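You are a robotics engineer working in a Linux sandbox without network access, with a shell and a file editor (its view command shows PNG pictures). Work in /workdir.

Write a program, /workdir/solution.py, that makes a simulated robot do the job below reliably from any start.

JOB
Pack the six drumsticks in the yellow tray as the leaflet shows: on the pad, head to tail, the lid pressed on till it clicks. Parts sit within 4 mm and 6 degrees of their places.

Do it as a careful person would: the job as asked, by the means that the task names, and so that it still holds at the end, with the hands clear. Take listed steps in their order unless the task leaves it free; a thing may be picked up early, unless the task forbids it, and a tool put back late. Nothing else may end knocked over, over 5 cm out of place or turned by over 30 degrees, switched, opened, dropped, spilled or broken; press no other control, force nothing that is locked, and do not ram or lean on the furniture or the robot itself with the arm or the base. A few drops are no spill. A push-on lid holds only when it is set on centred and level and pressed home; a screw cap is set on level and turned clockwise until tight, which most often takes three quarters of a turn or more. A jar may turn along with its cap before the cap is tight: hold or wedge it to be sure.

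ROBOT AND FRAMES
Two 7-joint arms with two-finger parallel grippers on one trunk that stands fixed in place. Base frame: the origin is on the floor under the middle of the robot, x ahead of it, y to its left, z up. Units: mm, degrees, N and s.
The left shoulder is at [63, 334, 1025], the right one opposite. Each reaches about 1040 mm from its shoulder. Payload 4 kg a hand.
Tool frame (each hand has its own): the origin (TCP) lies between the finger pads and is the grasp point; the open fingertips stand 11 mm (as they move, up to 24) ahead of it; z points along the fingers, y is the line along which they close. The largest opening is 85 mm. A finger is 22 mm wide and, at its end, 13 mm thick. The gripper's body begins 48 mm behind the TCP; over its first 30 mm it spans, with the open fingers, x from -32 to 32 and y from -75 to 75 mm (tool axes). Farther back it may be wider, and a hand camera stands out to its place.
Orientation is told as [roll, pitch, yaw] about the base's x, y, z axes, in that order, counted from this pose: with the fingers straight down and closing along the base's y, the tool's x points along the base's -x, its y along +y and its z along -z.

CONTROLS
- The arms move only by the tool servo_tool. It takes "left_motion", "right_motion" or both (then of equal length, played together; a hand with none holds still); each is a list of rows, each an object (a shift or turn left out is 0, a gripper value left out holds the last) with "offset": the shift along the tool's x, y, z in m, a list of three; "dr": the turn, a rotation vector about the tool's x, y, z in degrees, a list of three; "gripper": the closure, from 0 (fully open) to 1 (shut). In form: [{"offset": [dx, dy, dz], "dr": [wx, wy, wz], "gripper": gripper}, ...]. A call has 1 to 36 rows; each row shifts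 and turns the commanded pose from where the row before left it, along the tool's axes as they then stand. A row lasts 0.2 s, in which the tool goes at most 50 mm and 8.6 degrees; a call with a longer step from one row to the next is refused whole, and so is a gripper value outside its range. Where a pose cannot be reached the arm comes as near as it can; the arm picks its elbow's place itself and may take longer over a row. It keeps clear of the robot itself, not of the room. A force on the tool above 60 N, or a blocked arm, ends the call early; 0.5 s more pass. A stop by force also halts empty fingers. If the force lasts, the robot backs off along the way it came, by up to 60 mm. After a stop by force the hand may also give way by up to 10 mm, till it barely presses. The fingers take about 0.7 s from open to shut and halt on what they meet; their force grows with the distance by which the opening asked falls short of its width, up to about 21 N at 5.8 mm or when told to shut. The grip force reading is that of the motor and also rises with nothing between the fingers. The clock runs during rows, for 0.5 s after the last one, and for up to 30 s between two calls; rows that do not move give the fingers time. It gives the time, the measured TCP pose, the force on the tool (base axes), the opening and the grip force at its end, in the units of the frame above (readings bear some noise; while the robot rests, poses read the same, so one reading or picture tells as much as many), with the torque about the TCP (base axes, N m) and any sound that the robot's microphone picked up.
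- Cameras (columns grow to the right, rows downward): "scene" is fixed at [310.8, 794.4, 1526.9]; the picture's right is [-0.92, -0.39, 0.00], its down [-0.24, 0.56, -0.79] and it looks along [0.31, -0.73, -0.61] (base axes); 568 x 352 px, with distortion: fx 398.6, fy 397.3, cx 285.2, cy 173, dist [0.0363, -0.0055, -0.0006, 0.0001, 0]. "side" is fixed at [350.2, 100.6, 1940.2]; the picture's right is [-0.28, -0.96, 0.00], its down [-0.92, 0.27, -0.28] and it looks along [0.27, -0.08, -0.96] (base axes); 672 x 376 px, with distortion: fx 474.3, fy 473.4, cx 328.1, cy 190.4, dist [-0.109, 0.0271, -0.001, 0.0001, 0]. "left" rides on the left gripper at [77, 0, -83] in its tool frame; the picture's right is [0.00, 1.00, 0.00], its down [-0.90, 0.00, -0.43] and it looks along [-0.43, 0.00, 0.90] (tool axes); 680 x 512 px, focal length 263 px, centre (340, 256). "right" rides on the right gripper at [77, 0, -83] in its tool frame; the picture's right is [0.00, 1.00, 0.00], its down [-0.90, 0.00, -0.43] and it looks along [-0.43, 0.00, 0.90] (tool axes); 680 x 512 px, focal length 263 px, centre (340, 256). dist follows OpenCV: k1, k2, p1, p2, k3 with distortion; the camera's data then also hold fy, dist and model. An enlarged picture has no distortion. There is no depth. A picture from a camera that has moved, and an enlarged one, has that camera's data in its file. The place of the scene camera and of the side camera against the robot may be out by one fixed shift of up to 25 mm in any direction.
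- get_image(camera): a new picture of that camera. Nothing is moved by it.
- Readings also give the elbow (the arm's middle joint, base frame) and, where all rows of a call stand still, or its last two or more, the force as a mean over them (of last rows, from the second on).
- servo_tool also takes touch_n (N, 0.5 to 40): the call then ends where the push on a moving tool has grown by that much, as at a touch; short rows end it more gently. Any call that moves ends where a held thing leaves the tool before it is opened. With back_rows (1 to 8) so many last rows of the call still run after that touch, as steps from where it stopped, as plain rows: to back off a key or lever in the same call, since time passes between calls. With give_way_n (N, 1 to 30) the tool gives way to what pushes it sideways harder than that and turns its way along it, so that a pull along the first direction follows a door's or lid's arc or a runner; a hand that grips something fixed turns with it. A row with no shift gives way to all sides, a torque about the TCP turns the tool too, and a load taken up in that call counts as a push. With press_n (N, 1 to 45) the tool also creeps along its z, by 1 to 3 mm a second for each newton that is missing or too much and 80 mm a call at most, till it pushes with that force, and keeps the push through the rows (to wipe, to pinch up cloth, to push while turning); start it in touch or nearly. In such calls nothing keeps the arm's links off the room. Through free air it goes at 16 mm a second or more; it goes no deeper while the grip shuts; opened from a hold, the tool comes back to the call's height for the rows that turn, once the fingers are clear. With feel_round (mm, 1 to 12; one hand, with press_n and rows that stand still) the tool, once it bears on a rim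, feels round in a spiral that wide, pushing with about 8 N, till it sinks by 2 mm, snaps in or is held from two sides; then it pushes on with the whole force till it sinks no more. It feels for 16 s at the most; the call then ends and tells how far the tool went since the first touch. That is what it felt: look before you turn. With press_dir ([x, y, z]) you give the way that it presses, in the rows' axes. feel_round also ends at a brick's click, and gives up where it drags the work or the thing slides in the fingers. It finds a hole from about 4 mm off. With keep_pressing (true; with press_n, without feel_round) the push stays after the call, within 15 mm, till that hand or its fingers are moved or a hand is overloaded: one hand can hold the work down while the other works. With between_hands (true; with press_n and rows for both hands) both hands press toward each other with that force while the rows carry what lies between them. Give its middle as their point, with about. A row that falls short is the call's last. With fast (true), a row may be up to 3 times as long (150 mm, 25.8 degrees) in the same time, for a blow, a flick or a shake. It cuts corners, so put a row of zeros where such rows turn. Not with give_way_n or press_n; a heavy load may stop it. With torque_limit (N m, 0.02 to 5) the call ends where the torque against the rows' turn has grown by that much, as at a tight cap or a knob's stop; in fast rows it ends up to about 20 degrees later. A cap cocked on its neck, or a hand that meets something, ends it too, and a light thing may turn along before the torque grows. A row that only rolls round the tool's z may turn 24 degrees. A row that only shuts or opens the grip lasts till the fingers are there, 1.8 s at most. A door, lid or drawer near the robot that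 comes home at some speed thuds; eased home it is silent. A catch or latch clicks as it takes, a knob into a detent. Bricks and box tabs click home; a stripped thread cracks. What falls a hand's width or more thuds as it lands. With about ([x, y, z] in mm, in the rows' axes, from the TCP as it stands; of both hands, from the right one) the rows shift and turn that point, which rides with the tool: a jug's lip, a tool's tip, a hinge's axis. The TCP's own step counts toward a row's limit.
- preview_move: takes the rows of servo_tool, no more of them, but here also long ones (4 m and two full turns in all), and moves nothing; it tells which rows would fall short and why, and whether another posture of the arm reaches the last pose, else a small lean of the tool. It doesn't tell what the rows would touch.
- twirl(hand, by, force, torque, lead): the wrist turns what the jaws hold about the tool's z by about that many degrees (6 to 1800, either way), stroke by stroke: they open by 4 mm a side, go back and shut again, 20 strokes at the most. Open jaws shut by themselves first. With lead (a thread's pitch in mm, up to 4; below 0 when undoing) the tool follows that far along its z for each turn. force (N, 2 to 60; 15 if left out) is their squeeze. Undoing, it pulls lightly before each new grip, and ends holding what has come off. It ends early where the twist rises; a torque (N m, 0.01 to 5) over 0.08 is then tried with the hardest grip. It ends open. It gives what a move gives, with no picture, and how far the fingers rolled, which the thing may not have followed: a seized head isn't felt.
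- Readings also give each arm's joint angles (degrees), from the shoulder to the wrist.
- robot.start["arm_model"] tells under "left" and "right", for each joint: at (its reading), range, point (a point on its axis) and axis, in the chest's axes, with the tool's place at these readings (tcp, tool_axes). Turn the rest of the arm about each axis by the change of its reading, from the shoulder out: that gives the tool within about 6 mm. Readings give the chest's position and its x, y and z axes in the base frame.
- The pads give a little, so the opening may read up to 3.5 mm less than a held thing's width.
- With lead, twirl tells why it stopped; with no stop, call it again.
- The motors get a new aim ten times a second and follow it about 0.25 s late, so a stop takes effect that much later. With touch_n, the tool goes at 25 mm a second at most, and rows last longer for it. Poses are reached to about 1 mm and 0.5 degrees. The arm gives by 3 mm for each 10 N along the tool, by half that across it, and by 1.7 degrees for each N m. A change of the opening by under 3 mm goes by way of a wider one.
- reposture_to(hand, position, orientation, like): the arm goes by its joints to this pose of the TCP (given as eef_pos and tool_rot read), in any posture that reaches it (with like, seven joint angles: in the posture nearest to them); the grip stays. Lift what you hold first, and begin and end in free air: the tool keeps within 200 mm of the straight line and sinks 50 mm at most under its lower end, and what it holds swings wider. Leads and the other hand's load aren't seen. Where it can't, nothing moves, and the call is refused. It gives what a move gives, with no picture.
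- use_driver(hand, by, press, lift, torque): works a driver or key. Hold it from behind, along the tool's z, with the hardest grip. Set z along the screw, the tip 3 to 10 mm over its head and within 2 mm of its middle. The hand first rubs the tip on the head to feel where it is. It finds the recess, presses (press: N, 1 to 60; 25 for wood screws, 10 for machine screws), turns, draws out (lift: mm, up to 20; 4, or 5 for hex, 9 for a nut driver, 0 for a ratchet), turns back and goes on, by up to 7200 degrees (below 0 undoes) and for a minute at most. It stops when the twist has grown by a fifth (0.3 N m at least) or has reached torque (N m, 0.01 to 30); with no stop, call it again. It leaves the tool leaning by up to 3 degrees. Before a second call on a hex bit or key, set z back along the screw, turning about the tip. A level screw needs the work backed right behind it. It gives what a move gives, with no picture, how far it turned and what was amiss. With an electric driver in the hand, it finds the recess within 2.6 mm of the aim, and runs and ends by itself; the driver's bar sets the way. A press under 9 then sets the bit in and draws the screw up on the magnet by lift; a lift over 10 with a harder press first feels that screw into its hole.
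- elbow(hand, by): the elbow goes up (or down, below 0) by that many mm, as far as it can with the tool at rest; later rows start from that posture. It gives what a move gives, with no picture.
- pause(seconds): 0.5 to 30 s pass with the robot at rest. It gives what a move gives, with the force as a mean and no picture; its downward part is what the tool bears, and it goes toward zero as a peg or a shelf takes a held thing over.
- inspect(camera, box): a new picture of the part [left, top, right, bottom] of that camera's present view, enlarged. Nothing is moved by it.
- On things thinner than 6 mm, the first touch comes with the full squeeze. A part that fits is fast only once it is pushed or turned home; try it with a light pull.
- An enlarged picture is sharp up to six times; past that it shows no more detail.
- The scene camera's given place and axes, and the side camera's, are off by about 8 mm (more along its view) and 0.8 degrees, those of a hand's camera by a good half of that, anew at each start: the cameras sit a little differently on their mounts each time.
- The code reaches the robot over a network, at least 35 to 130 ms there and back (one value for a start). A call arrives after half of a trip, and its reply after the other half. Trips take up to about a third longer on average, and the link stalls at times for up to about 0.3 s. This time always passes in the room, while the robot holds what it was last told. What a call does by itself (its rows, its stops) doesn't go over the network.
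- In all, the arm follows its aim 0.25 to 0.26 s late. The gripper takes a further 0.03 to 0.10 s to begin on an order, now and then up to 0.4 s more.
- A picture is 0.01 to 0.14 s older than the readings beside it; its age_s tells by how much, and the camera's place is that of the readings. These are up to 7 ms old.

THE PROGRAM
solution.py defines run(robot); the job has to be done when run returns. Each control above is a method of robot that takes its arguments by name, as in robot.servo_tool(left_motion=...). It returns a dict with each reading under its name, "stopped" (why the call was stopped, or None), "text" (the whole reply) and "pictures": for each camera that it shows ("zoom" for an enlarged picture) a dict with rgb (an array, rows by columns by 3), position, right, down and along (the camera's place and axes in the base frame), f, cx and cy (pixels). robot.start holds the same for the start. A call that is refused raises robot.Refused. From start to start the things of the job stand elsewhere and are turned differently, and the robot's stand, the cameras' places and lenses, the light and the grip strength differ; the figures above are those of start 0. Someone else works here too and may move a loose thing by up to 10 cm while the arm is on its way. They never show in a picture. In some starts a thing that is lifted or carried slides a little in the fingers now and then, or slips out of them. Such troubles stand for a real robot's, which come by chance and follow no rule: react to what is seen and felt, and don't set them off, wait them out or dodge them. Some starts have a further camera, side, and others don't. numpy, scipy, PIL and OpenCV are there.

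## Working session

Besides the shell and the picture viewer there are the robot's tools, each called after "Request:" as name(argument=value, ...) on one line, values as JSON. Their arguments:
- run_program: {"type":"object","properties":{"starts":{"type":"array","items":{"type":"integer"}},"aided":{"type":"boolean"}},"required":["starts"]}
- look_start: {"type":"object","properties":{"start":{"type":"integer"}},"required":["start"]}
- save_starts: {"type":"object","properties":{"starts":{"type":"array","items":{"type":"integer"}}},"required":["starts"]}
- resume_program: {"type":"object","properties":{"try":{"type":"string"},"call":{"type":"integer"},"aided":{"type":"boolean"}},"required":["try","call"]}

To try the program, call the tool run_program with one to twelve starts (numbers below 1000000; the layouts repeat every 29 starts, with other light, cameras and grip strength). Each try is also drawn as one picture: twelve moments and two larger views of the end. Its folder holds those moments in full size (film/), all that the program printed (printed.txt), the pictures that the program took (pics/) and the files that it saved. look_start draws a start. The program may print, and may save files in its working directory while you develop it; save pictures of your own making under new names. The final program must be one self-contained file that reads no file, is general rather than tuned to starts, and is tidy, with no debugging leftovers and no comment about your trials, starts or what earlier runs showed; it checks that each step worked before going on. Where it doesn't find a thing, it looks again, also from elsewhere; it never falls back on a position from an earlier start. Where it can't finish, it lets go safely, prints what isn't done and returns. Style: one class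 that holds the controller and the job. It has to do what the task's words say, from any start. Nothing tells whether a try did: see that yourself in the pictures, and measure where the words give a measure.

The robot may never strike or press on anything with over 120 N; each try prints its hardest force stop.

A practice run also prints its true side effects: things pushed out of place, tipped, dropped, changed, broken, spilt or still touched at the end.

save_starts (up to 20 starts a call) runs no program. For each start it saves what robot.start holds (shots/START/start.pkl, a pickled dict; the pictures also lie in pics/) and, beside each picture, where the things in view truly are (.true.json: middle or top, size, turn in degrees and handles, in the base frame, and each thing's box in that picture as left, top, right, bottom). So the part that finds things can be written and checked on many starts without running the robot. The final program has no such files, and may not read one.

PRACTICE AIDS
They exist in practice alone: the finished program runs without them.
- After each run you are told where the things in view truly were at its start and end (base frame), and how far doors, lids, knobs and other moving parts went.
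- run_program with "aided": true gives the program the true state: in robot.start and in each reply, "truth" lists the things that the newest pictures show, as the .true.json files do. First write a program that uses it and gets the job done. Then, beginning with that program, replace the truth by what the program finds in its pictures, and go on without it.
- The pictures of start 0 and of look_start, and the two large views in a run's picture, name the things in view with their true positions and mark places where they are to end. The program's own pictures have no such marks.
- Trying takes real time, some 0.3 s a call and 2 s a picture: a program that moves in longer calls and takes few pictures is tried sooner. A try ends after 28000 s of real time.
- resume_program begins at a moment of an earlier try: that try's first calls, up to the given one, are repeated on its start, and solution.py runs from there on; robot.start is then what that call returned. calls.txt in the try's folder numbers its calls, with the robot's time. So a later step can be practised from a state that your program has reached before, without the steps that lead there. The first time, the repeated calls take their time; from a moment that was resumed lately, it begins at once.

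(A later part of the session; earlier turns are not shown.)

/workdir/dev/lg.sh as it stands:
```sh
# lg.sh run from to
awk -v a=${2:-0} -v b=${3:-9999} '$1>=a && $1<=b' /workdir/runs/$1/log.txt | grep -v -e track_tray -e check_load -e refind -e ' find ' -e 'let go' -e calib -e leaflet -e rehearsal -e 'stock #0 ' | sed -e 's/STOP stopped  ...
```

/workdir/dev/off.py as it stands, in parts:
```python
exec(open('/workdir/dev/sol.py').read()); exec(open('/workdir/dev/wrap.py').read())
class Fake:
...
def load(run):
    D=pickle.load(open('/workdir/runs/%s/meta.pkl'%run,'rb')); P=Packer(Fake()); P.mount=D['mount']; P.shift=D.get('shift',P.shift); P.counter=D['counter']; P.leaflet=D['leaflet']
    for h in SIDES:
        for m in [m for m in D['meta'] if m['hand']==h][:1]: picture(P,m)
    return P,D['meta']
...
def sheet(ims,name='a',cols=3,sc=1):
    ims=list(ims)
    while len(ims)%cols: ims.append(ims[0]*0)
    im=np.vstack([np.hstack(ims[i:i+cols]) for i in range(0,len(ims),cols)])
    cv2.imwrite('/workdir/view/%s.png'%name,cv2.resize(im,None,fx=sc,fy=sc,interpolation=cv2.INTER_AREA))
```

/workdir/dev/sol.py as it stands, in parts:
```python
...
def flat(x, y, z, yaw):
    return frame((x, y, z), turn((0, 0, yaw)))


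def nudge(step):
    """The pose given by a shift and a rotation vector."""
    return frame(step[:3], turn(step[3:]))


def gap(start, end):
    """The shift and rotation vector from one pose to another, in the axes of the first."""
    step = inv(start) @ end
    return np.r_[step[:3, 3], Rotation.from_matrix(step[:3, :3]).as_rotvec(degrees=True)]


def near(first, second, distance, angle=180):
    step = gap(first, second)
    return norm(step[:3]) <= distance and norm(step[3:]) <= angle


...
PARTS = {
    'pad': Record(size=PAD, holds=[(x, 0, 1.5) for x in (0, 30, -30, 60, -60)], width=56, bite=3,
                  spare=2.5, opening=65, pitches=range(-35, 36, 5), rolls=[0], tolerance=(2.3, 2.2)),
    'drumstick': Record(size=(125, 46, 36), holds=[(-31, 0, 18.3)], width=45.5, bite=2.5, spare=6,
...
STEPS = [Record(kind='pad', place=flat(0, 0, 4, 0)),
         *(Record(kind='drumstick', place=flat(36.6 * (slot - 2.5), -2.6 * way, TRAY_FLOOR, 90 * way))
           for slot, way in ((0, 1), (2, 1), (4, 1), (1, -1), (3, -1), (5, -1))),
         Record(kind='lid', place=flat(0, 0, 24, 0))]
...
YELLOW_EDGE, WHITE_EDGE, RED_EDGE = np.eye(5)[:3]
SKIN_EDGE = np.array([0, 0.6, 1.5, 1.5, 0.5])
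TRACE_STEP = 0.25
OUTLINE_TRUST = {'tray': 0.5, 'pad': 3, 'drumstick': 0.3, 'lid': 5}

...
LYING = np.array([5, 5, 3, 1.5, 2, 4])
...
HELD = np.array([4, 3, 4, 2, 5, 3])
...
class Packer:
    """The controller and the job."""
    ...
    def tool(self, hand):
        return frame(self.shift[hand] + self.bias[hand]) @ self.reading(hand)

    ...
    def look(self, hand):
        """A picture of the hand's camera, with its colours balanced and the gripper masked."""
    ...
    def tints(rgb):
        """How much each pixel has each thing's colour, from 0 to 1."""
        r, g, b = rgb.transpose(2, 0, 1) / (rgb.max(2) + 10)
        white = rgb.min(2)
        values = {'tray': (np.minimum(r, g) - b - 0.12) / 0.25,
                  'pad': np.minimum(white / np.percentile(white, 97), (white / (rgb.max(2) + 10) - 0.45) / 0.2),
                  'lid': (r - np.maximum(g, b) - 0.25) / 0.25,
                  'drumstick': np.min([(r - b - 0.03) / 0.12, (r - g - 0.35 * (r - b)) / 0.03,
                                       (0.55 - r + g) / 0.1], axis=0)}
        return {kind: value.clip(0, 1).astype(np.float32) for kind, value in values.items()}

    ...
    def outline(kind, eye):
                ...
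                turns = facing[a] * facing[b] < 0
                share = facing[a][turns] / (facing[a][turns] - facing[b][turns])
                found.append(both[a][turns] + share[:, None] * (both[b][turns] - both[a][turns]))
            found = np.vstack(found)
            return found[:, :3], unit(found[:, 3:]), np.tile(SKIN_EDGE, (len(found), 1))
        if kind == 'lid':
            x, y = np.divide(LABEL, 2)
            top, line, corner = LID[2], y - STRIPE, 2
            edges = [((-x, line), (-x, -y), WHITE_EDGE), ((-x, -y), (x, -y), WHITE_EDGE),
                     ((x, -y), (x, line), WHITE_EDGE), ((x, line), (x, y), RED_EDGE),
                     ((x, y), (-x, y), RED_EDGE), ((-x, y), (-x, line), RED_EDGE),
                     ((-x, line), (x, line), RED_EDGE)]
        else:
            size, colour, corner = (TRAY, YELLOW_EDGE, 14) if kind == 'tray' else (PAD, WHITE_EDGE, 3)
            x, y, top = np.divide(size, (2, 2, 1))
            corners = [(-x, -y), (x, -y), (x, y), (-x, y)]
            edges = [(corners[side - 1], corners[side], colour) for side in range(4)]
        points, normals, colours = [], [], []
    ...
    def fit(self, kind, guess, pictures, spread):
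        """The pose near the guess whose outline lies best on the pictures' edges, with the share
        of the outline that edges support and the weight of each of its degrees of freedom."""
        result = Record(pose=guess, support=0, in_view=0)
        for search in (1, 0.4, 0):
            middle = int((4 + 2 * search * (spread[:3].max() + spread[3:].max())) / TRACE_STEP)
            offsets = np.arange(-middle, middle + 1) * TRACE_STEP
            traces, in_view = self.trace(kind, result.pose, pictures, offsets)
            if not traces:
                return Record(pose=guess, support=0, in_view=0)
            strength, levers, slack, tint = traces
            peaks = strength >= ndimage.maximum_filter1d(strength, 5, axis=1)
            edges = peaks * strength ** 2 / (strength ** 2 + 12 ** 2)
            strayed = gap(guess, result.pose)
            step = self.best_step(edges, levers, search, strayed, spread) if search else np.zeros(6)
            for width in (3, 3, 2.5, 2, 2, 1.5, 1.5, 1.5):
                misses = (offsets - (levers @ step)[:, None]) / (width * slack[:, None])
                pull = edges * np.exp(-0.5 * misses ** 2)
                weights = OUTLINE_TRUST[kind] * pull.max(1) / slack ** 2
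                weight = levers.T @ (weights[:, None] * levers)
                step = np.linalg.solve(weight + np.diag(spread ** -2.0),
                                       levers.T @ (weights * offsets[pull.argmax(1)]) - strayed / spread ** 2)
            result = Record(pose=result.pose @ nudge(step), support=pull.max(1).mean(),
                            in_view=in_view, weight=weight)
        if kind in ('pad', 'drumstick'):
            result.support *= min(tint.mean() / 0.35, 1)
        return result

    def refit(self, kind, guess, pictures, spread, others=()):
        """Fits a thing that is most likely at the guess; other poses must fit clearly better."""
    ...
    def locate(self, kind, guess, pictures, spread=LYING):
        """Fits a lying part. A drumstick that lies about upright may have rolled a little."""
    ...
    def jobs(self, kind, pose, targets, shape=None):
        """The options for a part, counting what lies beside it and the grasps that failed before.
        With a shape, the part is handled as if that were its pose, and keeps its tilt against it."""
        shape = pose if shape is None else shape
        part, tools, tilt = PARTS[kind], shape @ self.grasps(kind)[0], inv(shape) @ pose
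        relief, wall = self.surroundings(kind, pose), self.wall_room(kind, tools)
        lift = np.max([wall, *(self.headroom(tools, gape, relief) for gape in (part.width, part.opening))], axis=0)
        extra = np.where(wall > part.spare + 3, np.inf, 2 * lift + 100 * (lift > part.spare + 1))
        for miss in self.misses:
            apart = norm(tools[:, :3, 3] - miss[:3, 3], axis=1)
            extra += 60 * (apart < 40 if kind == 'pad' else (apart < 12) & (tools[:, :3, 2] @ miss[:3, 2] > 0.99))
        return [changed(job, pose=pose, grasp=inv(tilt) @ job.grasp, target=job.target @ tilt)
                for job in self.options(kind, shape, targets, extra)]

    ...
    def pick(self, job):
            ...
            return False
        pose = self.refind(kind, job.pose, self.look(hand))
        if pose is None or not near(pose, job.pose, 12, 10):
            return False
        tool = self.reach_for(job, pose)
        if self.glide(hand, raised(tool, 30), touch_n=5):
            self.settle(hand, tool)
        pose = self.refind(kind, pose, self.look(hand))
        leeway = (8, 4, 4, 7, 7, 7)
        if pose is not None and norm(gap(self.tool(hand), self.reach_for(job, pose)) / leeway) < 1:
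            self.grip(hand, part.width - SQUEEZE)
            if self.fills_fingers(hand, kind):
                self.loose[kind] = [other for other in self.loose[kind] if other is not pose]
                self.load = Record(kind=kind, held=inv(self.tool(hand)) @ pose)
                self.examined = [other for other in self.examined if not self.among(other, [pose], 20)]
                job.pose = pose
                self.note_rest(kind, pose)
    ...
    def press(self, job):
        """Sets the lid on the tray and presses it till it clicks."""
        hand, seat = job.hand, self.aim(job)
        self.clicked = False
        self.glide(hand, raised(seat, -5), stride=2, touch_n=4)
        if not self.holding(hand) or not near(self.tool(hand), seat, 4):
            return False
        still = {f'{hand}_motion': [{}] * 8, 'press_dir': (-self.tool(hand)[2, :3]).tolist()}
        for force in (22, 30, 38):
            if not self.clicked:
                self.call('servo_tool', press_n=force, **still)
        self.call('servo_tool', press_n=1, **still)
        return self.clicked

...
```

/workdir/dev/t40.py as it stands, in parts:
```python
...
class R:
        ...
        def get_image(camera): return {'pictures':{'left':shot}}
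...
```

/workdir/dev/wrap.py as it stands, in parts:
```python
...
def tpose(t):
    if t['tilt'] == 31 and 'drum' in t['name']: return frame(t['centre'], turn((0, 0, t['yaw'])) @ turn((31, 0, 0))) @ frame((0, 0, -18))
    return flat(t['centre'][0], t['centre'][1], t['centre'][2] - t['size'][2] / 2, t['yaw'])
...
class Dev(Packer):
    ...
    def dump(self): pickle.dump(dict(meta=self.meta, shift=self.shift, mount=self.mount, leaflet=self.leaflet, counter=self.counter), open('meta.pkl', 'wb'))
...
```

View /workdir/view/a.png

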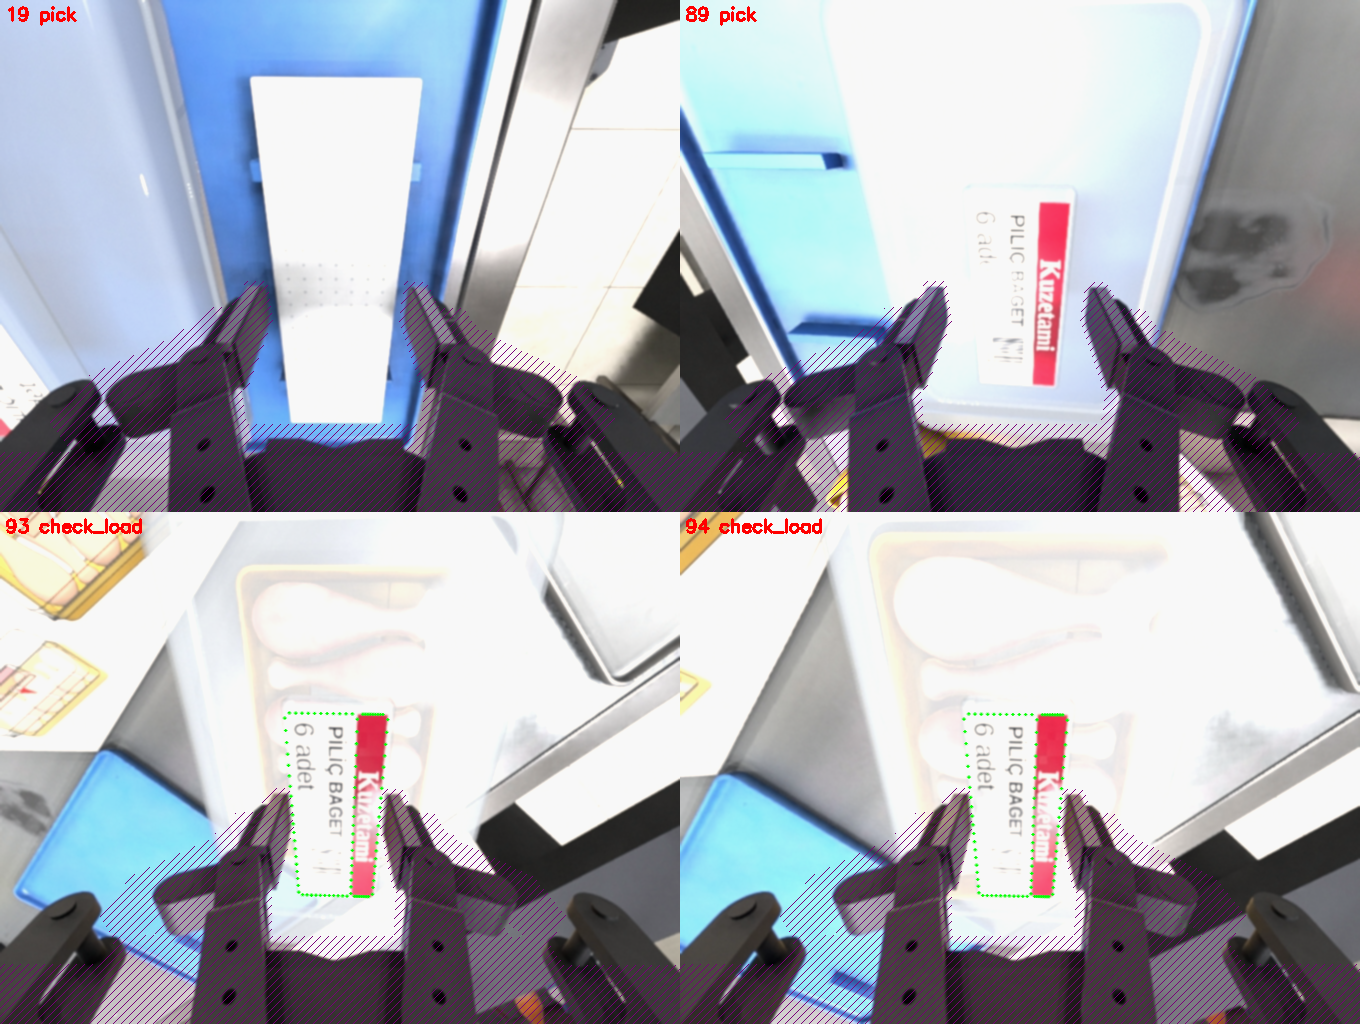

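```bash
cd /workdir && grep -e truly -e 'review #' runs/032_start2033/log.txt | awk '$1>=470 && $1<=760' | cut -c1-200; grep 'STOP' runs/032_start2033/log.txt | awk '$1>=500' | sed 's/stopped in row//; s/the force on the tool changed by as much as *w*//' | cut -c1-90 | head -24 | paste - - ; awk '$1>=2031' runs/032_start2033/log.txt | cut -c1-175 | sed 's/  */ /g' | tail -12; echo; grep -h -e 'check_load lid' runs/032_start2091/log.txt runs/032_start2054/log.txt | cut -c1-175 | sed 's/  */ /g'
```

```text
  478   review #87 [0, 1, 2, 3, 4, 5, 6] (0.92 1.4 -1.2 0.6 0.1 0.2) (0.87 2.1 -0.0 0.7 -0.0 0.2) (0.82 1.0 0.4 0.6 -0.1 -0.1) (0.90 -0.5 -0.4 0.1 0.0 0.2) (0.85 -0.9 -0.0 0.3 0.1 -0.2) (0.78 -0.6 0.2
  478   truly (0.7 -0.7 -0.5 0.0) (1.0 -1.0 0.0 -0.0) (1.6 -0.6 0.0 -0.0) (0.7 -0.3 0.0 -0.0) (0.0 0.4 0.0 -0.0) (-0.5 0.0 0.0 -0.0) (0.3 -0.3 0.0 -0.0)
  651   review #116 [0, 1, 3, 4, 5, 6] (0.81 -0.2 0.0 0.8 0.0 -0.1) (0.84 1.7 -1.3 1.2 0.1 0.1) (0.89 2.7 -1.0 1.2 0.1 0.2) (0.86 1.7 -0.9 0.9 0.0 -0.1) (0.88 -0.8 0.2 0.9 0.0 0.1) (0.92 -1.2 0.7 0.9 
  651   truly (0.7 -0.7 -0.5 0.0) (2.4 -1.0 0.0 -0.0) (3.0 -0.6 0.0 -0.0) (1.4 0.4 0.0 -0.0) (-0.7 -0.3 0.0 -0.0) (-1.3 0.7 0.0 -1.0) (-0.4 0.4 0.0 -0.0)
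  692   review #126 [0, 3, 4, 5, 6] (0.84 -0.9 -0.0 0.9 0.0 -0.2) (0.83 1.8 -1.6 1.7 0.1 0.1) (0.85 1.8 -1.8 1.5 0.1 -1.0) (0.81 0.6 -0.7 1.2 -0.1 -0.1) (0.88 -0.8 0.3 1.2 -0.1 0.1) (0.86 -0.9 0.7 1.2
  692   truly (0.7 -0.7 -0.5 0.0) (2.4 -1.0 0.0 -0.0) (2.3 -1.3 0.0 -1.0) (1.4 0.4 0.0 -0.0) (-0.7 -0.3 0.0 -0.0) (-1.3 0.7 0.0 -1.0) (-0.4 0.4 0.0 -0.0)
  745   review #138 [0, 1, 2, 3, 4, 5, 6] (0.71 0.5 0.3 0.5 0.0 -0.3) (0.85 1.5 -1.1 0.6 0.0 -0.6) (0.84 1.0 -0.2 0.5 0.0 -0.0) (0.84 -0.2 -0.3 0.3 -0.0 0.0) (0.91 -0.6 0.1 0.2 -0.0 0.1) (0.86 -0.3 -0
  745   truly (0.7 -0.7 -0.5 0.0) (1.0 0.4 0.0 -0.0) (0.9 -1.4 0.0 -1.0) (0.7 -0.3 0.0 -0.0) (0.0 0.4 0.0 -0.0) (0.1 0.8 0.0 -0.0) (0.3 -0.3 0.0 -0.0)
  508   STOP  6 (left hand):  [-0.2 -0.1 10.8] [-0.6, 1.3, -0.1]	  528   STOP  8 (left hand):  [-1.5  0.2  9.9] [0.8, 0.3, 0.6]
  559   STOP  6 (left hand):  [-0.2 -0.5 13.3] [-0.2, 0.6, -0.5]	  569   STOP  5 (left hand):  [ 0.5 -0.5 15. ] [0.3, -0.5, 1.1]
  580   STOP  4 (left hand):  [ 0.1  0.2 15.8] [0.0, -0.5, 2.3]	  589   STOP  8 (left hand):  [-0.3  0.5 11.6] [1.1, 0.5, 1.0]
  684   STOP  4 (left hand):  [-0.1 -0.   1.4] [-0.2, -0.2, 0.6]	  778   STOP  8 (left hand):  [-0.2 -0.5  9.8] [1.0, 0.7, 2.0]
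  787   STOP  8 (left hand):  [ 0.1 -1.1  9.9] [0.3, -1.1, 1.7]	  799   STOP  7 (left hand):  [ 1.2 -0.1 10.2] [-0.6, -0.4, 1.1]
  810   STOP  8 (left hand):  [0.5 0.1 9.2] [-0.8, 0.9, 0.7]	  838   STOP  5 (left hand):  [ 0.2  0.6 14.7] [-0.4, -0.5, 1.1]
  853   STOP  8 (left hand):  [ 0.2 -0.4 10.5] [-0.6, -0.3, 1.1]	  863   STOP  4 (left hand):  [ 0.5  0.4 16.6] [0.4, -0.5, 2.1]
  872   STOP  9 (left hand):  [0.2 1.  9.2] [-0.6, -0.2, 2.3]	  991   STOP  7 (left hand):  [ 0.6  0.8 11.5] [0.5, -0.6, 2.1]
 1006   STOP  5 (left hand):  [ 3.2  1.1 14.2] [0.2, -0.8, 0.7]	 1013   STOP  7 (left hand):  [ 0.6 -1.   5. ] [0.0, 0.3, 0.0]
 1025   STOP  7 (left hand):  [-0.5  1.3 12.5] [0.0, 0.7, 1.0]	 1055   STOP  4 (left hand):  [-0.2  0.5 16.8] [-1.1, 0.1, 2.1]
 1063   STOP  7 (left hand):  [ 0.6 -0.   0.2] [0.1, -0.2, 1.3]	 1073   STOP  9 (left hand):  [ 0.  -0.1  8.8] [-0.6, -0.6, 1.5]
 1535   STOP  7 (left hand):  [0.7 0.2 6.5] [0.5, -0.3, 1.3]	 1541   STOP  6 (left hand):  [ 0.8 -0.9 10.9] [-0.3, 0.3, -0.5]
 2045 #394 refind lid sup 0.88 view 1.00 moved [ 1.4 2.3 -1.8 0. -0.1 -0. ] true-err [-1.3 1.1 2.4 0. -0.1 -0.1] tilt 0
 2048 pick True w 46.3 37.6
 2051 #395 check_load lid sup 0.77 view 0.95 moved [ 0.2 -1.2 0. -1. 0.4 0.1] true-err [-0.5 -0.1 1.4 -0.9 0.8 0.5] tilt 1
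 2051 #395 track_tray tray sup 0.57 view 0.56 moved [-0. 0.2 0.1 -0. 0. -0.4] true-err [-0.6 -0.8 0.3 -0. 0. 0.1] tilt 0
 2057 #396 check_load lid sup 0.78 view 0.94 moved [-0.2 -0.5 0.2 -0.5 0.1 0.3] true-err [-0. -0.7 2.4 -0.7 0.1 0.2] tilt 1
 2057 #396 track_tray tray sup 0.59 view 0.48 moved [ 0. -0.1 0.2 -0. 0. -0.1] true-err [-0.6 -0.9 0.5 -0. 0. 0. ] tilt 0
 2060 #397 check_load lid sup 0.78 view 0.95 moved [-0.1 -0.1 -0. -0.1 0.1 -0.1] true-err [-0.4 0.1 2.1 -0. -0.1 -0.4] tilt 2
 2060 #397 track_tray tray sup 0.60 view 0.48 moved [-0. -0.1 0.3 -0. 0. 0. ] true-err [-0.6 -1.1 0.5 -0. 0. 0. ] tilt 0
 2062 STOP stopped in row 8 (left hand): the force on the tool changed by as much as w [-0.6 0.1 8.7] [-0.7, -1.3, -0.4]
 2064 HEARD snap
 2067 let go [-0.6 0.3 24.6] J [48.9, 37.4, 38.4, 87.3, -42.6, 50.6, -125.2]
Six drumsticks are packed on the pad and the lid has clicked.

 347 #70 check_load lid sup 0.89 view 0.96 moved [-0.7 -0.5 0.5 0.2 0.5 0.2] true-err [ 0.4 -0.7 0.8 0.3 0.5 0. ] tilt 0
 352 #71 check_load lid sup 0.88 view 0.96 moved [ 0.4 -0.2 -0.3 -0.2 -0.2 -0.1] true-err [ 1. -1.5 0.4 -0.3 -0.3 -0.3] tilt 1
 407 #75 check_load lid sup 0.92 view 0.96 moved [ 0.2 0.1 -0.1 0.2 0.1 -0.1] true-err [-1. -0. 0. 0.1 0.3 -0.4] tilt 0
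 413 #76 check_load lid sup 0.93 view 0.96 moved [ 0.2 0.2 -0.1 0.2 -0.2 0. ] true-err [-0.1 -0. 0. 0.1 -0.3 0. ] tilt 0
```

```bash
cd /workdir && awk '$2>=505 && $2<=510 || $2>=557 && $2<=560 || $2>=578 && $2<=581' runs/032_start2033/calls.txt | paste -s; cat > solution.py <<'E'
import numpy as np
def show(tag,s):
    T=[t for t in s.get('truth') or [] if t['name'] in('clear pack lid','yellow meat tray')]
    print(tag,s['left_eef_pos'],s['left_tool_rot'],s['left_ft_force'],s['left_torque'],s.get('heard'),(s.get('stopped') or '')[:60],[(t['centre'],t['yaw'],t['tilt']) for t in T])
def run(robot):
    show('start',robot.get_image(camera='left')|{k:v for k,v in robot.start.items() if k.startswith('left')})
    for f in (8,22,30):
        s=robot.servo_tool(left_motion=[{}]*8,press_n=f)
        show('press %d'%f,robot.get_image(camera='left')|{k:v for k,v in s.items() if k.startswith('left') or k in('heard','stopped')})
E
```

```text
364 506.2 s servo_tool	365 506.2 s get_image	366 508.2 s servo_tool	367 509.7 s servo_tool	403 557.0 s servo_tool	404 557.0 s get_image	405 559.0 s servo_tool	423 578.0 s servo_tool	424 578.0 s get_image	425 579.7 s servo_tool
```

Request:
resume_program(try="032_start2033", call=366, aided=true)

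```text
start 2033: the program ran to its end; ended at 509 s after 7 calls; force stops 0; side effects: pack lid is still touched; picture: runs/033_start2033/film.png
truly, at the start (base frame, mm): yellow meat tray middle [631.0, 29.0, 855.0], turned 134.0 degrees; white soaker pad middle [557.0, 325.0, 859.0], turned -90.0 degrees; chicken drumstick middle [561.0, -279.0, 862.0], turned 135.0 degrees; chicken drumstick middle [543.0, -504.0, 858.0], turned -170.0 degrees; chicken drumstick middle [578.0, -382.0, 862.0], turned 176.0 degrees; chicken drumstick middle [710.0, -209.0, 862.0], turned -174.0 degrees; chicken drumstick middle [708.0, -297.0, 862.0], turned 9.0 degrees; chicken drumstick middle [709.0, -384.0, 862.0], turned -6.0 degrees; clear pack lid middle [692.0, 325.0, 867.0], turned -90.0 degrees; blue parts tray middle [642.0, 325.0, 849.0], turned -90.0 degrees; steel chicken tray middle [642.0, -295.0, 846.0], turned -90.0 degrees
truly, at the end (base frame, mm): yellow meat tray middle [630.0, 25.0, 855.0], turned 134.0 degrees; white soaker pad middle [553.0, 323.0, 859.0], turned -90.0 degrees; chicken drumstick middle [561.0, -279.0, 862.0], turned 135.0 degrees; chicken drumstick middle [592.0, 67.0, 865.0], turned -135.0 degrees; chicken drumstick middle [642.0, 15.0, 865.0], turned -136.0 degrees; chicken drumstick middle [693.0, -37.0, 865.0], turned -134.0 degrees; chicken drumstick middle [667.0, -15.0, 865.0], turned 43.0 degrees; chicken drumstick middle [682.0, -328.0, 862.0], turned -11.0 degrees; clear pack lid middle [634.0, 28.0, 889.0], turned 134.0 degrees; drumstick pack leaflet middle [882.0, -10.0, 973.0], turned -90.0 degrees; blue parts tray middle [643.0, 325.0, 849.0], turned -90.0 degrees; steel chicken tray middle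 [642.0, -295.0, 846.0], turned -90.0 degrees; measuring jug middle [1060.0, 80.0, 912.0], turned -90.0 degrees
start [634.6, 27.1, 930.1] [-1.4, 1.3, 134.7] [0.0, -0.4, 1.1] [-0.14, -0.01, -0.07] None  [([629.0, 26.0, 855.0], 134.0, 0), ([632.0, 29.0, 890.0], 134.0, 3)]
press 8 [634.7, 26.8, 929.8] [-1.4, 1.4, 134.6] [0.4, 1.0, 8.7] [-0.13, 0.15, -0.02] None  [([629.0, 26.0, 855.0], 134.0, 0), ([632.0, 29.0, 890.0], 134.0, 3)]
press 22 [635.7, 26.4, 929.5] [-1.4, 1.5, 134.6] [-1.9, 1.8, 20.8] [-0.01, 0.42, -0.03] None  [([629.0, 25.0, 855.0], 134.0, 0), ([633.0, 28.0, 889.0], 134.0, 3)]
press 30 [636.5, 25.8, 929.4] [-1.5, 2.1, 134.6] [-4.1, 2.5, 29.6] [-0.06, 0.41, -0.04] None  [([630.0, 25.0, 855.0], 134.0, 0), ([634.0, 28.0, 889.0], 134.0, 3)]
```

```bash
cd /workdir && cat > solution.py <<'E'
import numpy as np
def show(tag,s):
    T=[t for t in s.get('truth') or [] if t['name'] in('clear pack lid','yellow meat tray')]
    print(tag,s['left_eef_pos'],s['left_tool_rot'],s['left_ft_force'],s['left_torque'],s.get('heard'),(s.get('stopped') or '')[:160],[(t['centre'],t['yaw'],t['tilt']) for t in T])
def run(robot):
    def go(tag,**k):
        s=robot.servo_tool(**k)
        show(tag,robot.get_image(camera='left')|{k:v for k,v in s.items() if k.startswith('left') or k in('heard','stopped')}); return s
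    s=go('feel',left_motion=[{}]*8,press_n=22,feel_round=6); print(s['time'],[l for l in s['text'].split('\n') if 'fe' in l[:60] and 'left_' not in l])
    go('give',left_motion=[{}]*12,press_n=12,give_way_n=1)
    go('press',left_motion=[{}]*8,press_n=30)
E
```

```text
(no output)
```

Request:
resume_program(try="032_start2033", call=366, aided=true)

```text
start 2033: the program ran to its end; ended at 525 s after 6 calls; force stops 0; side effects: pack lid is still touched; picture: runs/034_start2033/film.png
truly, at the start (base frame, mm): yellow meat tray middle [631.0, 29.0, 855.0], turned 134.0 degrees; white soaker pad middle [557.0, 325.0, 859.0], turned -90.0 degrees; chicken drumstick middle [561.0, -279.0, 862.0], turned 135.0 degrees; chicken drumstick middle [543.0, -504.0, 858.0], turned -170.0 degrees; chicken drumstick middle [578.0, -382.0, 862.0], turned 176.0 degrees; chicken drumstick middle [710.0, -209.0, 862.0], turned -174.0 degrees; chicken drumstick middle [708.0, -297.0, 862.0], turned 9.0 degrees; chicken drumstick middle [709.0, -384.0, 862.0], turned -6.0 degrees; clear pack lid middle [692.0, 325.0, 867.0], turned -90.0 degrees; blue parts tray middle [642.0, 325.0, 849.0], turned -90.0 degrees; steel chicken tray middle [642.0, -295.0, 846.0], turned -90.0 degrees
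truly, at the end (base frame, mm): yellow meat tray middle [618.0, 21.0, 855.0], turned 135.0 degrees; white soaker pad middle [553.0, 323.0, 859.0], turned -90.0 degrees; chicken drumstick middle [561.0, -279.0, 862.0], turned 135.0 degrees; chicken drumstick middle [579.0, 63.0, 865.0], turned -134.0 degrees; chicken drumstick middle [630.0, 11.0, 865.0], turned -135.0 degrees; chicken drumstick middle [683.0, -40.0, 865.0], turned -133.0 degrees; chicken drumstick middle [658.0, -15.0, 865.0], turned 45.0 degrees; chicken drumstick middle [682.0, -328.0, 862.0], turned -11.0 degrees; clear pack lid middle [630.0, 33.0, 889.0], turned 135.0 degrees; drumstick pack leaflet middle [882.0, -10.0, 973.0], turned -90.0 degrees; blue parts tray middle [643.0, 325.0, 849.0], turned -90.0 degrees; steel chicken tray middle [642.0, -295.0, 846.0], turned -90.0 degrees; measuring jug middle [1060.0, 80.0, 912.0], turned -90.0 degrees
feel [630.7, 31.2, 929.5] [-1.2, 1.6, 135.1] [-1.1, -2.3, 8.4] [-0.24, 0.09, -0.04] None  [([618.0, 21.0, 855.0], 135.0, 0), ([628.0, 33.0, 889.0], 135.0, 3)]
519.5 []
give [631.3, 31.4, 929.4] [-1.2, 1.5, 135.1] [-1.4, 0.0, 12.9] [-0.32, -0.07, -0.02] None  [([618.0, 22.0, 855.0], 135.0, 0), ([629.0, 33.0, 889.0], 135.0, 3)]
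press [632.1, 31.1, 929.2] [-1.2, 1.6, 135.0] [-3.3, 2.0, 29.8] [-0.09, 0.4, -0.05] None  [([618.0, 21.0, 855.0], 135.0, 0), ([629.0, 33.0, 889.0], 135.0, 3)]
```

```bash
cd /workdir/dev && cat > t50.py <<'E'
# dataset of lid sequences: two pick pictures, then in-hand pictures
exec(open('off.py').read())
import glob
S=[]
for r in sorted(glob.glob('../runs/0[23]?_*/meta.pkl')):
    run=r.split('/')[2]; D=pickle.load(open(r,'rb')); M=D['meta']
    if not M or not M[0]['truth']: continue
    for i,m in enumerate(M):
        if m['load'] and m['load']['kind']=='lid' and not M[i-1]['load'] and M[i-1]['caller']=='pick' and M[i-2]['caller']=='pick':
            t=[t for t in M[i-1]['truth'] if t['name']=='clear pack lid']
            if not t or t[0]['tilt']>0: continue
            j=i
            while j<len(M) and M[j]['load'] and j<i+3: j+=1
            S.append(dict(run=run,n=i,ms=M[i-2:j],first=[x for x in M if x['hand']==m['hand']][0],mount=D['mount'],shift=D['shift'],counter=D['counter']))
pickle.dump(S,open('lids.pkl','wb')); print(len(S),sum('2033' in s['run'] for s in S))
exec(open('off.py').read())
P=Packer(Fake()); ims=[]
for s in [s for s in S if '2033' not in s['run']][::3][:12]+[s for s in S if '2033' in s['run']][:4]:
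    m=s['ms'][1]; im=cv2.imdecode(m['png'],1)[150:430,220:460,::-1].copy(); cv2.putText(im,s['run'][9:],(3,15),0,0.5,(0,0,0),1); ims.append(im)
sheet(ims,cols=6)
E
python t50.py
```

```text
34 13
```

View /workdir/view/a.png

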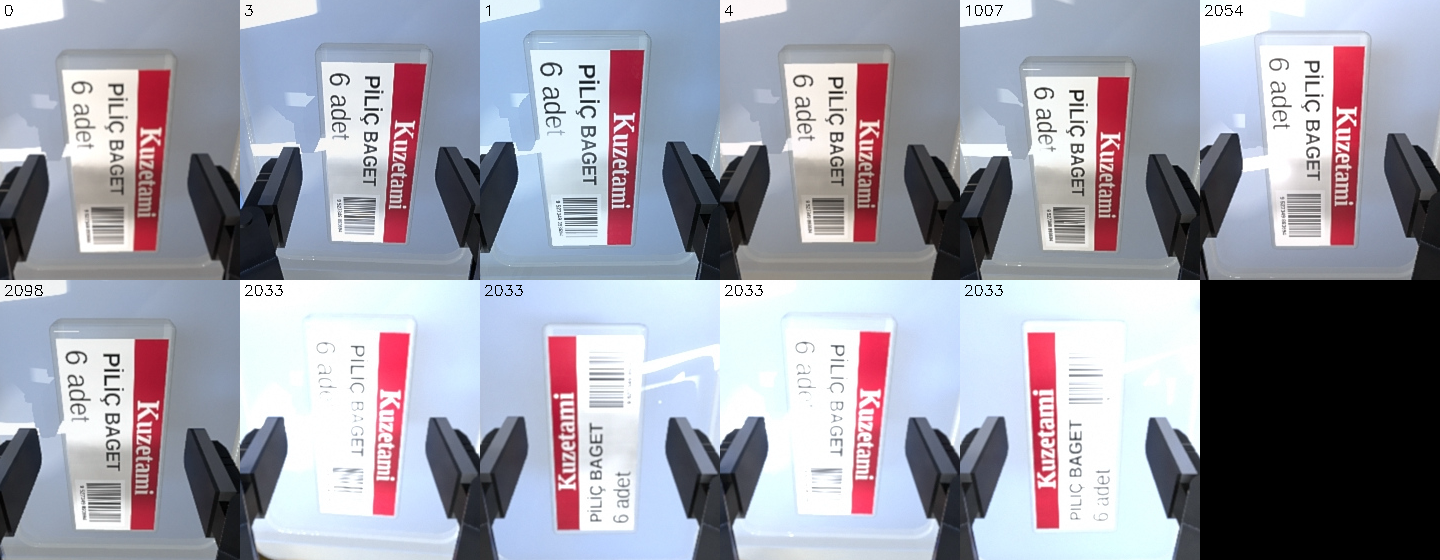

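```bash
cd /workdir/dev && cat > t51.py <<'E'
import sys
src=open('sol.py').read()
VAR={'base':[],
 'e25':[("12 ** 2)","(25 if kind == 'lid' else 12) ** 2)")],
 'e40':[("12 ** 2)","(40 if kind == 'lid' else 12) ** 2)")],
 't1':[("'lid': 5}","'lid': 1}")],
 'e25t1':[("12 ** 2)","(25 if kind == 'lid' else 12) ** 2)"),("'lid': 5}","'lid': 1}")],
 't.3':[("'lid': 5}","'lid': 0.3}")],
}
exec(open('var51.py').read())
off=open('off.py').read().split('\n',1)[1]; wrap_=open('wrap.py').read()
import pickle,numpy as np
S=pickle.load(open('lids.pkl','rb'))
for name in sys.argv[1:]:
    s_=src
    for a,b in VAR[name]: assert a in s_,a; s_=s_.replace(a,b)
    G={}; exec(s_,G); exec(wrap_,G); exec(off,G); globals().update({k:v for k,v in G.items() if not k.startswith('__')})
    np.set_printoptions(precision=2)
    for group,gain in (('normal',1),('normal',1.5),('2033',1)):
        E=[];sup=[]
        for s in S:
            if ('2033' in s['run'])!=(group=='2033'): continue
            P=Packer(Fake()); P.mount,P.shift,P.counter=s['mount'],s['shift'],s['counter']
            def pic(m):
                d=dict(m); d['rgb']=np.clip(cv2.imdecode(m['png'],1)*float(gain),0,255).astype(np.uint8); P.robot.shot=d; P.state=m['state']; return P.look(m['hand'])
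            pic(s['first']); h=s['first']['hand']
            T=tpose([t for t in s['ms'][1]['truth'] if t['name']=='clear pack lid'][0])
            est=None
            P.state=s['ms'][2]['state']
            held0=s['ms'][2]['load']['held']; pic(s['ms'][1]); tool=P.tool(h)
            T=min((T,T@flat(0,0,0,180)),key=lambda T:norm(gap(T,tool@held0)))
            pose=T@nudge(np.array([2,-2,2,1.5,-1,1.]))
            for m in s['ms'][:2]: f=P.locate('lid',pose,[pic(m)]); pose=f.pose
            e0=gap(T,pose); held=inv(P.tool(h))@pose; true=inv(P.tool(h))@T
            for m in s['ms'][2:]:
                p=pic(m); f=P.refit('lid',P.tool(h)@held,[p],HELD); sup.append(f.support)
                if f.support>0.5: held=inv(P.tool(h))@f.pose
            E.append(np.r_[e0[2:5],gap(true,held)])
        E=np.array(E); print('%-7s %-6s %.1f'%(name,group,gain),'rms',np.sqrt((E**2).mean(0)),'maxtilt',np.abs(E[:,6:8]).max(0),'sup',np.percentile(sup,[0,10,50]))
E
echo > var51.py; python t51.py base e25 e40 t1 e25t1 t.3
```

```text
base    normal 1.0 rms [0.74 0.18 0.13 0.96 1.15 1.95 0.89 0.4  0.24] maxtilt [2.58 1.38] sup [0.79 0.86 0.91]
base    normal 1.5 rms [2.04 0.63 0.73 1.23 1.85 2.18 1.76 1.11 0.25] maxtilt [3.66 2.03] sup [0.51 0.65 0.79]
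base    2033   1.0 rms [3.44 2.84 0.99 1.46 3.87 3.67 4.23 1.87 0.33] maxtilt [11.66  4.05] sup [0.5  0.6  0.73]
e25     normal 1.0 rms [0.71 0.16 0.14 0.92 1.12 1.97 0.84 0.32 0.22] maxtilt [2.4 1.1] sup [0.68 0.75 0.81]
e25     normal 1.5 rms [1.83 0.54 0.63 1.16 1.69 2.07 1.61 1.03 0.24] maxtilt [3.37 1.8 ] sup [0.49 0.61 0.69]
e25     2033   1.0 rms [2.91 0.94 0.83 1.28 2.3  3.32 2.33 1.52 0.33] maxtilt [2.91 2.86] sup [0.46 0.53 0.61]
e40     normal 1.0 rms [0.69 0.15 0.13 0.93 1.05 1.96 0.74 0.3  0.22] maxtilt [2.15 1.06] sup [0.56 0.62 0.69]
e40     normal 1.5 rms [1.52 0.48 0.68 1.14 1.5  1.99 1.35 0.99 0.23] maxtilt [2.93 1.82] sup [0.46 0.56 0.61]
e40     2033   1.0 rms [2.47 0.65 0.66 1.18 1.53 2.88 1.7  1.39 0.31] maxtilt [2.64 2.44] sup [0.41 0.47 0.52]
t1      normal 1.0 rms [0.8  0.06 0.13 0.99 0.95 1.81 0.4  0.45 0.24] maxtilt [1.09 1.59] sup [0.79 0.85 0.91]
t1      normal 1.5 rms [1.59 0.19 0.53 1.37 1.14 1.91 0.62 1.11 0.24] maxtilt [1.11 2.28] sup [0.5  0.65 0.78]
t1      2033   1.0 rms [3.63 2.71 1.36 1.47 4.46 3.87 4.99 1.99 0.32] maxtilt [16.55  4.77] sup [0.5  0.59 0.72]
e25t1   normal 1.0 rms [0.79 0.06 0.13 0.97 0.92 1.83 0.34 0.41 0.23] maxtilt [0.94 1.49] sup [0.68 0.75 0.81]
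e25t1   normal 1.5 rms [1.38 0.16 0.43 1.29 1.05 1.78 0.53 1.04 0.23] maxtilt [0.98 2.17] sup [0.49 0.61 0.68]
e25t1   2033   1.0 rms [2.37 0.25 0.29 1.05 1.08 2.87 0.71 1.33 0.3 ] maxtilt [1.11 2.33] sup [0.45 0.53 0.6 ]
t.3     normal 1.0 rms [0.95 0.03 0.18 1.   0.92 1.73 0.23 0.55 0.24] maxtilt [0.63 2.01] sup [0.78 0.85 0.9 ]
t.3     normal 1.5 rms [1.76 0.15 0.41 1.4  1.24 1.73 1.03 1.08 0.24] maxtilt [4.41 2.4 ] sup [0.5  0.64 0.78]
t.3     2033   1.0 rms [3.47 2.73 1.03 1.14 2.76 3.43 2.6  1.24 0.29] maxtilt [5.37 2.33] sup [0.49 0.58 0.7 ]
```

```bash
cd /workdir/dev && cat > var51.py <<'E'
W=lambda w:[("(-x, -y), WHITE_EDGE)","(-x, -y), %s*WHITE_EDGE)"%w),("(x, -y), WHITE_EDGE)","(x, -y), %s*WHITE_EDGE)"%w),("(x, line), WHITE_EDGE)","(x, line), %s*WHITE_EDGE)"%w)]
VAR['w.5t1']=W(.5)+VAR['t1']; VAR['w.35t1']=W(.35)+VAR['t1']; VAR['w.5t2']=W(.5)+[("'lid': 5}","'lid': 2}")]
E
python t51.py w.5t1 w.35t1 w.5t2; cd ..; awk '$1>=163 && $1<=300' runs/032_start2052/log.txt | grep -v -e ' find ' -e track_tray -e truly| cut -c1-150 | sed 's/  */ /g; s/ J .*//'
```

```text
w.5t1   normal 1.0 rms [0.78 0.06 0.12 0.98 0.92 1.84 0.34 0.41 0.22] maxtilt [0.97 1.48] sup [0.75 0.79 0.86]
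w.5t1   normal 1.5 rms [1.4  0.17 0.43 1.29 1.09 1.78 0.55 1.04 0.24] maxtilt [1.   2.18] sup [0.5  0.62 0.7 ]
w.5t1   2033   1.0 rms [2.38 0.25 0.31 1.06 1.1  2.87 0.73 1.31 0.3 ] maxtilt [1.14 2.33] sup [0.49 0.56 0.65]
w.35t1  normal 1.0 rms [0.79 0.06 0.13 0.96 0.91 1.83 0.32 0.42 0.23] maxtilt [0.89 1.55] sup [0.72 0.75 0.81]
w.35t1  normal 1.5 rms [1.26 0.14 0.37 1.27 1.05 1.7  0.47 1.01 0.22] maxtilt [0.92 2.13] sup [0.5  0.61 0.66]
w.35t1  2033   1.0 rms [2.13 0.2  0.25 0.95 0.97 2.63 0.59 1.21 0.29] maxtilt [0.92 2.04] sup [0.49 0.55 0.61]
w.5t2   normal 1.0 rms [0.75 0.11 0.13 0.98 0.98 1.93 0.54 0.38 0.23] maxtilt [1.48 1.37] sup [0.75 0.8  0.85]
w.5t2   normal 1.5 rms [1.53 0.28 0.58 1.24 1.29 1.92 0.94 1.04 0.24] maxtilt [1.89 2.  ] sup [0.5  0.62 0.7 ]
w.5t2   2033   1.0 rms [2.62 0.45 0.51 1.18 1.47 3.09 1.3  1.47 0.32] maxtilt [1.9  2.62] sup [0.49 0.56 0.65]
 163 review #29 [0, 1] (0.87 1.8 -0.2 1.4 0.0 0.2)
 163 == step 2 drumstick right at [ 602. -534. 843.] slopes [-1. -0.] flip 0 lean [0. 5.] cost 48 
 169 #30 refind drumstick sup 0.87 view 1.00 moved [-1.3 0. 2.2 -0.1 1.3 0.4] true-err [-2. -0.6 5.1 -0.1 1.3 -0.1] tilt 0
 173 #31 refind drumstick sup 0.16 view 0.97 moved [-21.7 21.1 5.7 30.5 -1.7 8.2] true-err [-107.3 -14.6 10.7 30.5 -0.9 11. ] til
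 173 stock #31 drumstick 4 of 5 [ 759. -210. 846.] [ 758. -385. 846.] [ 757. -298. 846.] [ 623. -296. 846.]
 177 pick False w 62.0 0.1
 177 SEEK drumstick [ 601. -533. 845.]
 182 stock #32 drumstick 5 of 5 [ 759. -210. 846.] [ 758. -385. 846.] [ 757. -298. 846.] [ 623. -296. 846.] [ 687. -565. 841.]
 194 EXAMINE #36 was 0 true 0 views 3 0:91 -180:87 31:82 -147:82
 194 == step 2 drumstick right at [ 687. -565. 841.] slopes [ 0. -0.] flip 0 lean [-0. 5.] cost 48 
 201 #37 refind drumstick sup 0.91 view 1.00 moved [-0.9 0.4 1.1 -0. -0.2 -0.1] true-err [-0.4 -0.7 1.6 -0. -0.2 -0.2] tilt 0
 208 #38 refind drumstick sup 0.93 view 0.87 moved [-0.6 -0.1 0.4 -0. 0. -0. ] true-err [-1. -0.8 2. -0. 0. -0.2] tilt 0
 211 pick True w 44.0 31.0
 216 #39 check_load drumstick sup 0.87 view 0.76 moved [-0.5 0.3 0.5 -0. 0.4 -0.1] true-err [-1.3 1.2 2.7 -0. 0.5 0.6] tilt 0
 221 #40 check_load drumstick sup 0.86 view 0.76 moved [-0.6 0.1 -0.1 -0. 0.1 -0.1] true-err [-1.2 0.5 2.6 -0.2 -0.1 0.3] tilt 0
 223 STOP stopped in row 4 (right hand): the force on the tool changed by as much as [ 0.5 -0.2 2.6] [-1.2, -0.1, -0.2]
 223 #41 check_load drumstick sup 0.83 view 0.75 moved [ 0.1 -0.1 0.2 0. -0.8 0. ] true-err [-1.1 1.4 2.3 -0.2 -0.8 -0.1] tilt 0
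 223 let go [-18. -3.2 10.5]
 230 review #43 [0, 1] (0.54 1.8 -0.4 1.4 0.1 0.2) (0.40 1.2 -0.6 1.0 0.0 0.3)
 233 review #44 [0, 1, 2] (0.90 1.7 -0.2 1.3 0.1 0.2) (0.81 1.4 -0.4 1.5 0.2 0.1)
 233 SEEK drumstick [645. 26. 840.]
 237 stock #45 drumstick 4 of 4 [ 759. -210. 846.] [ 758. -385. 846.] [ 757. -298. 846.] [ 623. -296. 846.]
 237 == step 3 drumstick right at [ 759. -210. 846.] slopes [-0. -0.] flip 0 lean [ 0. 15.] cost 34 
 241 #47 refind drumstick sup 0.93 view 1.00 moved [-0.7 0.4 -0.5 -0. 0.2 0.2] true-err [ 0.4 0.9 1.8 -0. 0.2 0.3] tilt 0
 248 #48 refind drumstick sup 0.89 view 0.69 moved [-0.8 0. 0.1 -0. -0.2 -0. ] true-err [-0.4 0.9 1.9 -0. -0.2 0.3] tilt 0
 251 pick True w 43.4 30.9
 255 #49 check_load drumstick sup 0.85 view 0.56 moved [-0.3 -0.1 0.1 -0. -0.4 -0.3] true-err [-1. 1.2 2.4 0.2 -0.2 0. ] tilt 1
 260 #50 check_load drumstick sup 0.86 view 0.57 moved [ 0.2 0. -0.5 -0. -0. 0. ] true-err [-0.6 0.8 2.1 -0.1 -0.1 -0.3] tilt 1
 262 STOP stopped in row 4 (right hand): the force on the tool changed by as much as [-0.3 -0.4 2.3] [0.0, -0.3, 1.1]
 262 #51 check_load drumstick sup 0.91 view 0.56 moved [-0.3 -0. -0.1 0. -0.1 0.2] true-err [-1.1 1.1 2.4 -0.1 -0.3 -0.1] tilt 1
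 262 let go [54.4 -2.3 9.6]
 268 review #53 [0, 1, 3] (0.89 1.5 -0.1 1.8 0.0 0.3) (0.42 1.1 -0.1 1.3 0.0 0.3) (0.82 1.9 1.0 1.3 -0.0 0.3)
 275 review #55 [0, 1, 2] (0.91 1.0 -0.4 1.5 0.1 0.5) (0.65 0.7 -0.6 1.3 0.0 0.4) (0.39 1.9 0.3 1.3 -0.0 0.3)
 275 SEEK drumstick [644. 26. 840.]
 281 stock #56 drumstick 3 of 4 [ 758. -386. 846.] [ 757. -298. 846.] [ 624. -289. 849.]
 295 EXAMINE #60 was 31 true 0 views 3 0:85 -180:83 -31:79 147:73
 295 SURVEY
```

```bash
cd /workdir && python - <<'E'
s=open('dev/sol.py').read()
def rep(a,b):
    global s
    assert s.count(a)==1,(a,s.count(a)); s=s.replace(a,b)
rep("""            edges = [((-x, line), (-x, -y), WHITE_EDGE), ((-x, -y), (x, -y), WHITE_EDGE),
                     ((x, -y), (x, line), WHITE_EDGE),""","""            edges = [((-x, line), (-x, -y), LABEL_EDGE), ((-x, -y), (x, -y), LABEL_EDGE),
                     ((x, -y), (x, line), LABEL_EDGE),""")
rep("SKIN_EDGE = np","LABEL_EDGE = 0.45 * WHITE_EDGE      # faint edges beside the label belong to the clear lid\nSKIN_EDGE = np")
rep("'lid': 5}","'lid': 1}")
rep("for miss in self.misses:","for miss in self.misses[-3:]:")
rep("not near(self.tool(hand), seat, 4):","not near(self.tool(hand), seat, 6.5):")
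rep("""width=56, bite=3,
                  spare=2.5,""","""width=56, bite=4.5,
                  spare=4,""")
rep("leeway = (8, 4, 4, 7, 7, 7)","leeway = (8, 4, 5.5, 7, 7, 7)")
open('dev/sol.py','w').write(s)
E
cd dev; cat > t52.py <<'E'
import sys,glob,pickle,numpy as np
src=open('sol.py').read()
A="        return {kind: value.clip(0, 1)"
V=lambda t,b:[(A,"        values['drumstick'][(rgb[..., 0] > 0.98 * rgb.max()) & (b > %s) & (values['drumstick'] < %s)] = %s\n"%(b,t,t)+A)]
VAR={'base':[],'g.35':V(.35,.65),'g.5':V(.5,.65)}
off=open('off.py').read().split('\n',1)[1]; wrap_=open('wrap.py').read()
data=[]
for r in sorted(glob.glob('../runs/032_*/meta.pkl')):
    D=pickle.load(open(r,'rb')); M=D['meta']
    ms=[m for m in M if m['caller']=='views' and not m['load'] and any(t['name']=='yellow meat tray' for t in m['truth'] or [])]
    data.append((r.split('/')[2],D['mount'],D['shift'],D['counter'],{h:[m for m in M if m['hand']==h][0] for h in('left','right')},ms[:14:2]))
for name in sys.argv[1:]:
    s_=src
    for a,b in VAR[name]: assert a in s_,a; s_=s_.replace(a,b)
    G={}; exec(s_,G); exec(wrap_,G); exec(off,G); globals().update({k:v for k,v in G.items() if not k.startswith('__')})
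    np.set_printoptions(precision=2)
    for gain in (1,1.4):
        full=[];empty=[]
        for run,mount,shift,counter,first,ms in data:
            P=Packer(Fake()); P.mount,P.shift,P.counter=mount,shift,counter
            def pic(m):
                d=dict(m); d['rgb']=np.clip(cv2.imdecode(m['png'],1)*float(gain),0,255).astype(np.uint8); P.robot.shot=d; P.state=m['state']; return P.look(m['hand'])
            for m in first.values(): pic(m)
            for m in ms:
                p=pic(m); T=[tpose(t) for t in m['truth'] if 'chicken drum' in t['name']]
                for st in STEPS[1:7]:
                    place=m['tray']@st.place; d=min([norm((t-place)[:3,3]) for t in T],default=99)
                    if 4<d<25: continue
                    f=P.fit('drumstick',place,[p],LYING/4) if d<4 else P.locate('drumstick',place,[p])
                    if f.in_view>0.7 and (d<4 or near(f.pose,place,6,8)): (full if d<4 else empty).append(f.support)
        print(name,gain,'full',len(full),np.percentile(full,[0,2,10,50]),'empty',len(empty),np.percentile(empty,[50,90,98,100]))
E
python t52.py base g.35 g.5
```

```text
base 1 full 148 [0.06 0.56 0.75 0.84] empty 140 [0.   0.01 0.03 0.18]
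base 1.4 full 148 [0.   0.   0.39 0.85] empty 134 [0.   0.01 0.05 0.14]
g.35 1 full 148 [0.67 0.71 0.78 0.84] empty 138 [0.01 0.06 0.12 0.18]
g.35 1.4 full 148 [0.65 0.71 0.8  0.86] empty 118 [0.05 0.09 0.14 0.21]
g.5 1 full 148 [0.67 0.71 0.78 0.84] empty 135 [0.01 0.08 0.17 0.19]
g.5 1.4 full 148 [0.65 0.71 0.8  0.86] empty 96 [0.07 0.13 0.2  0.25]
```

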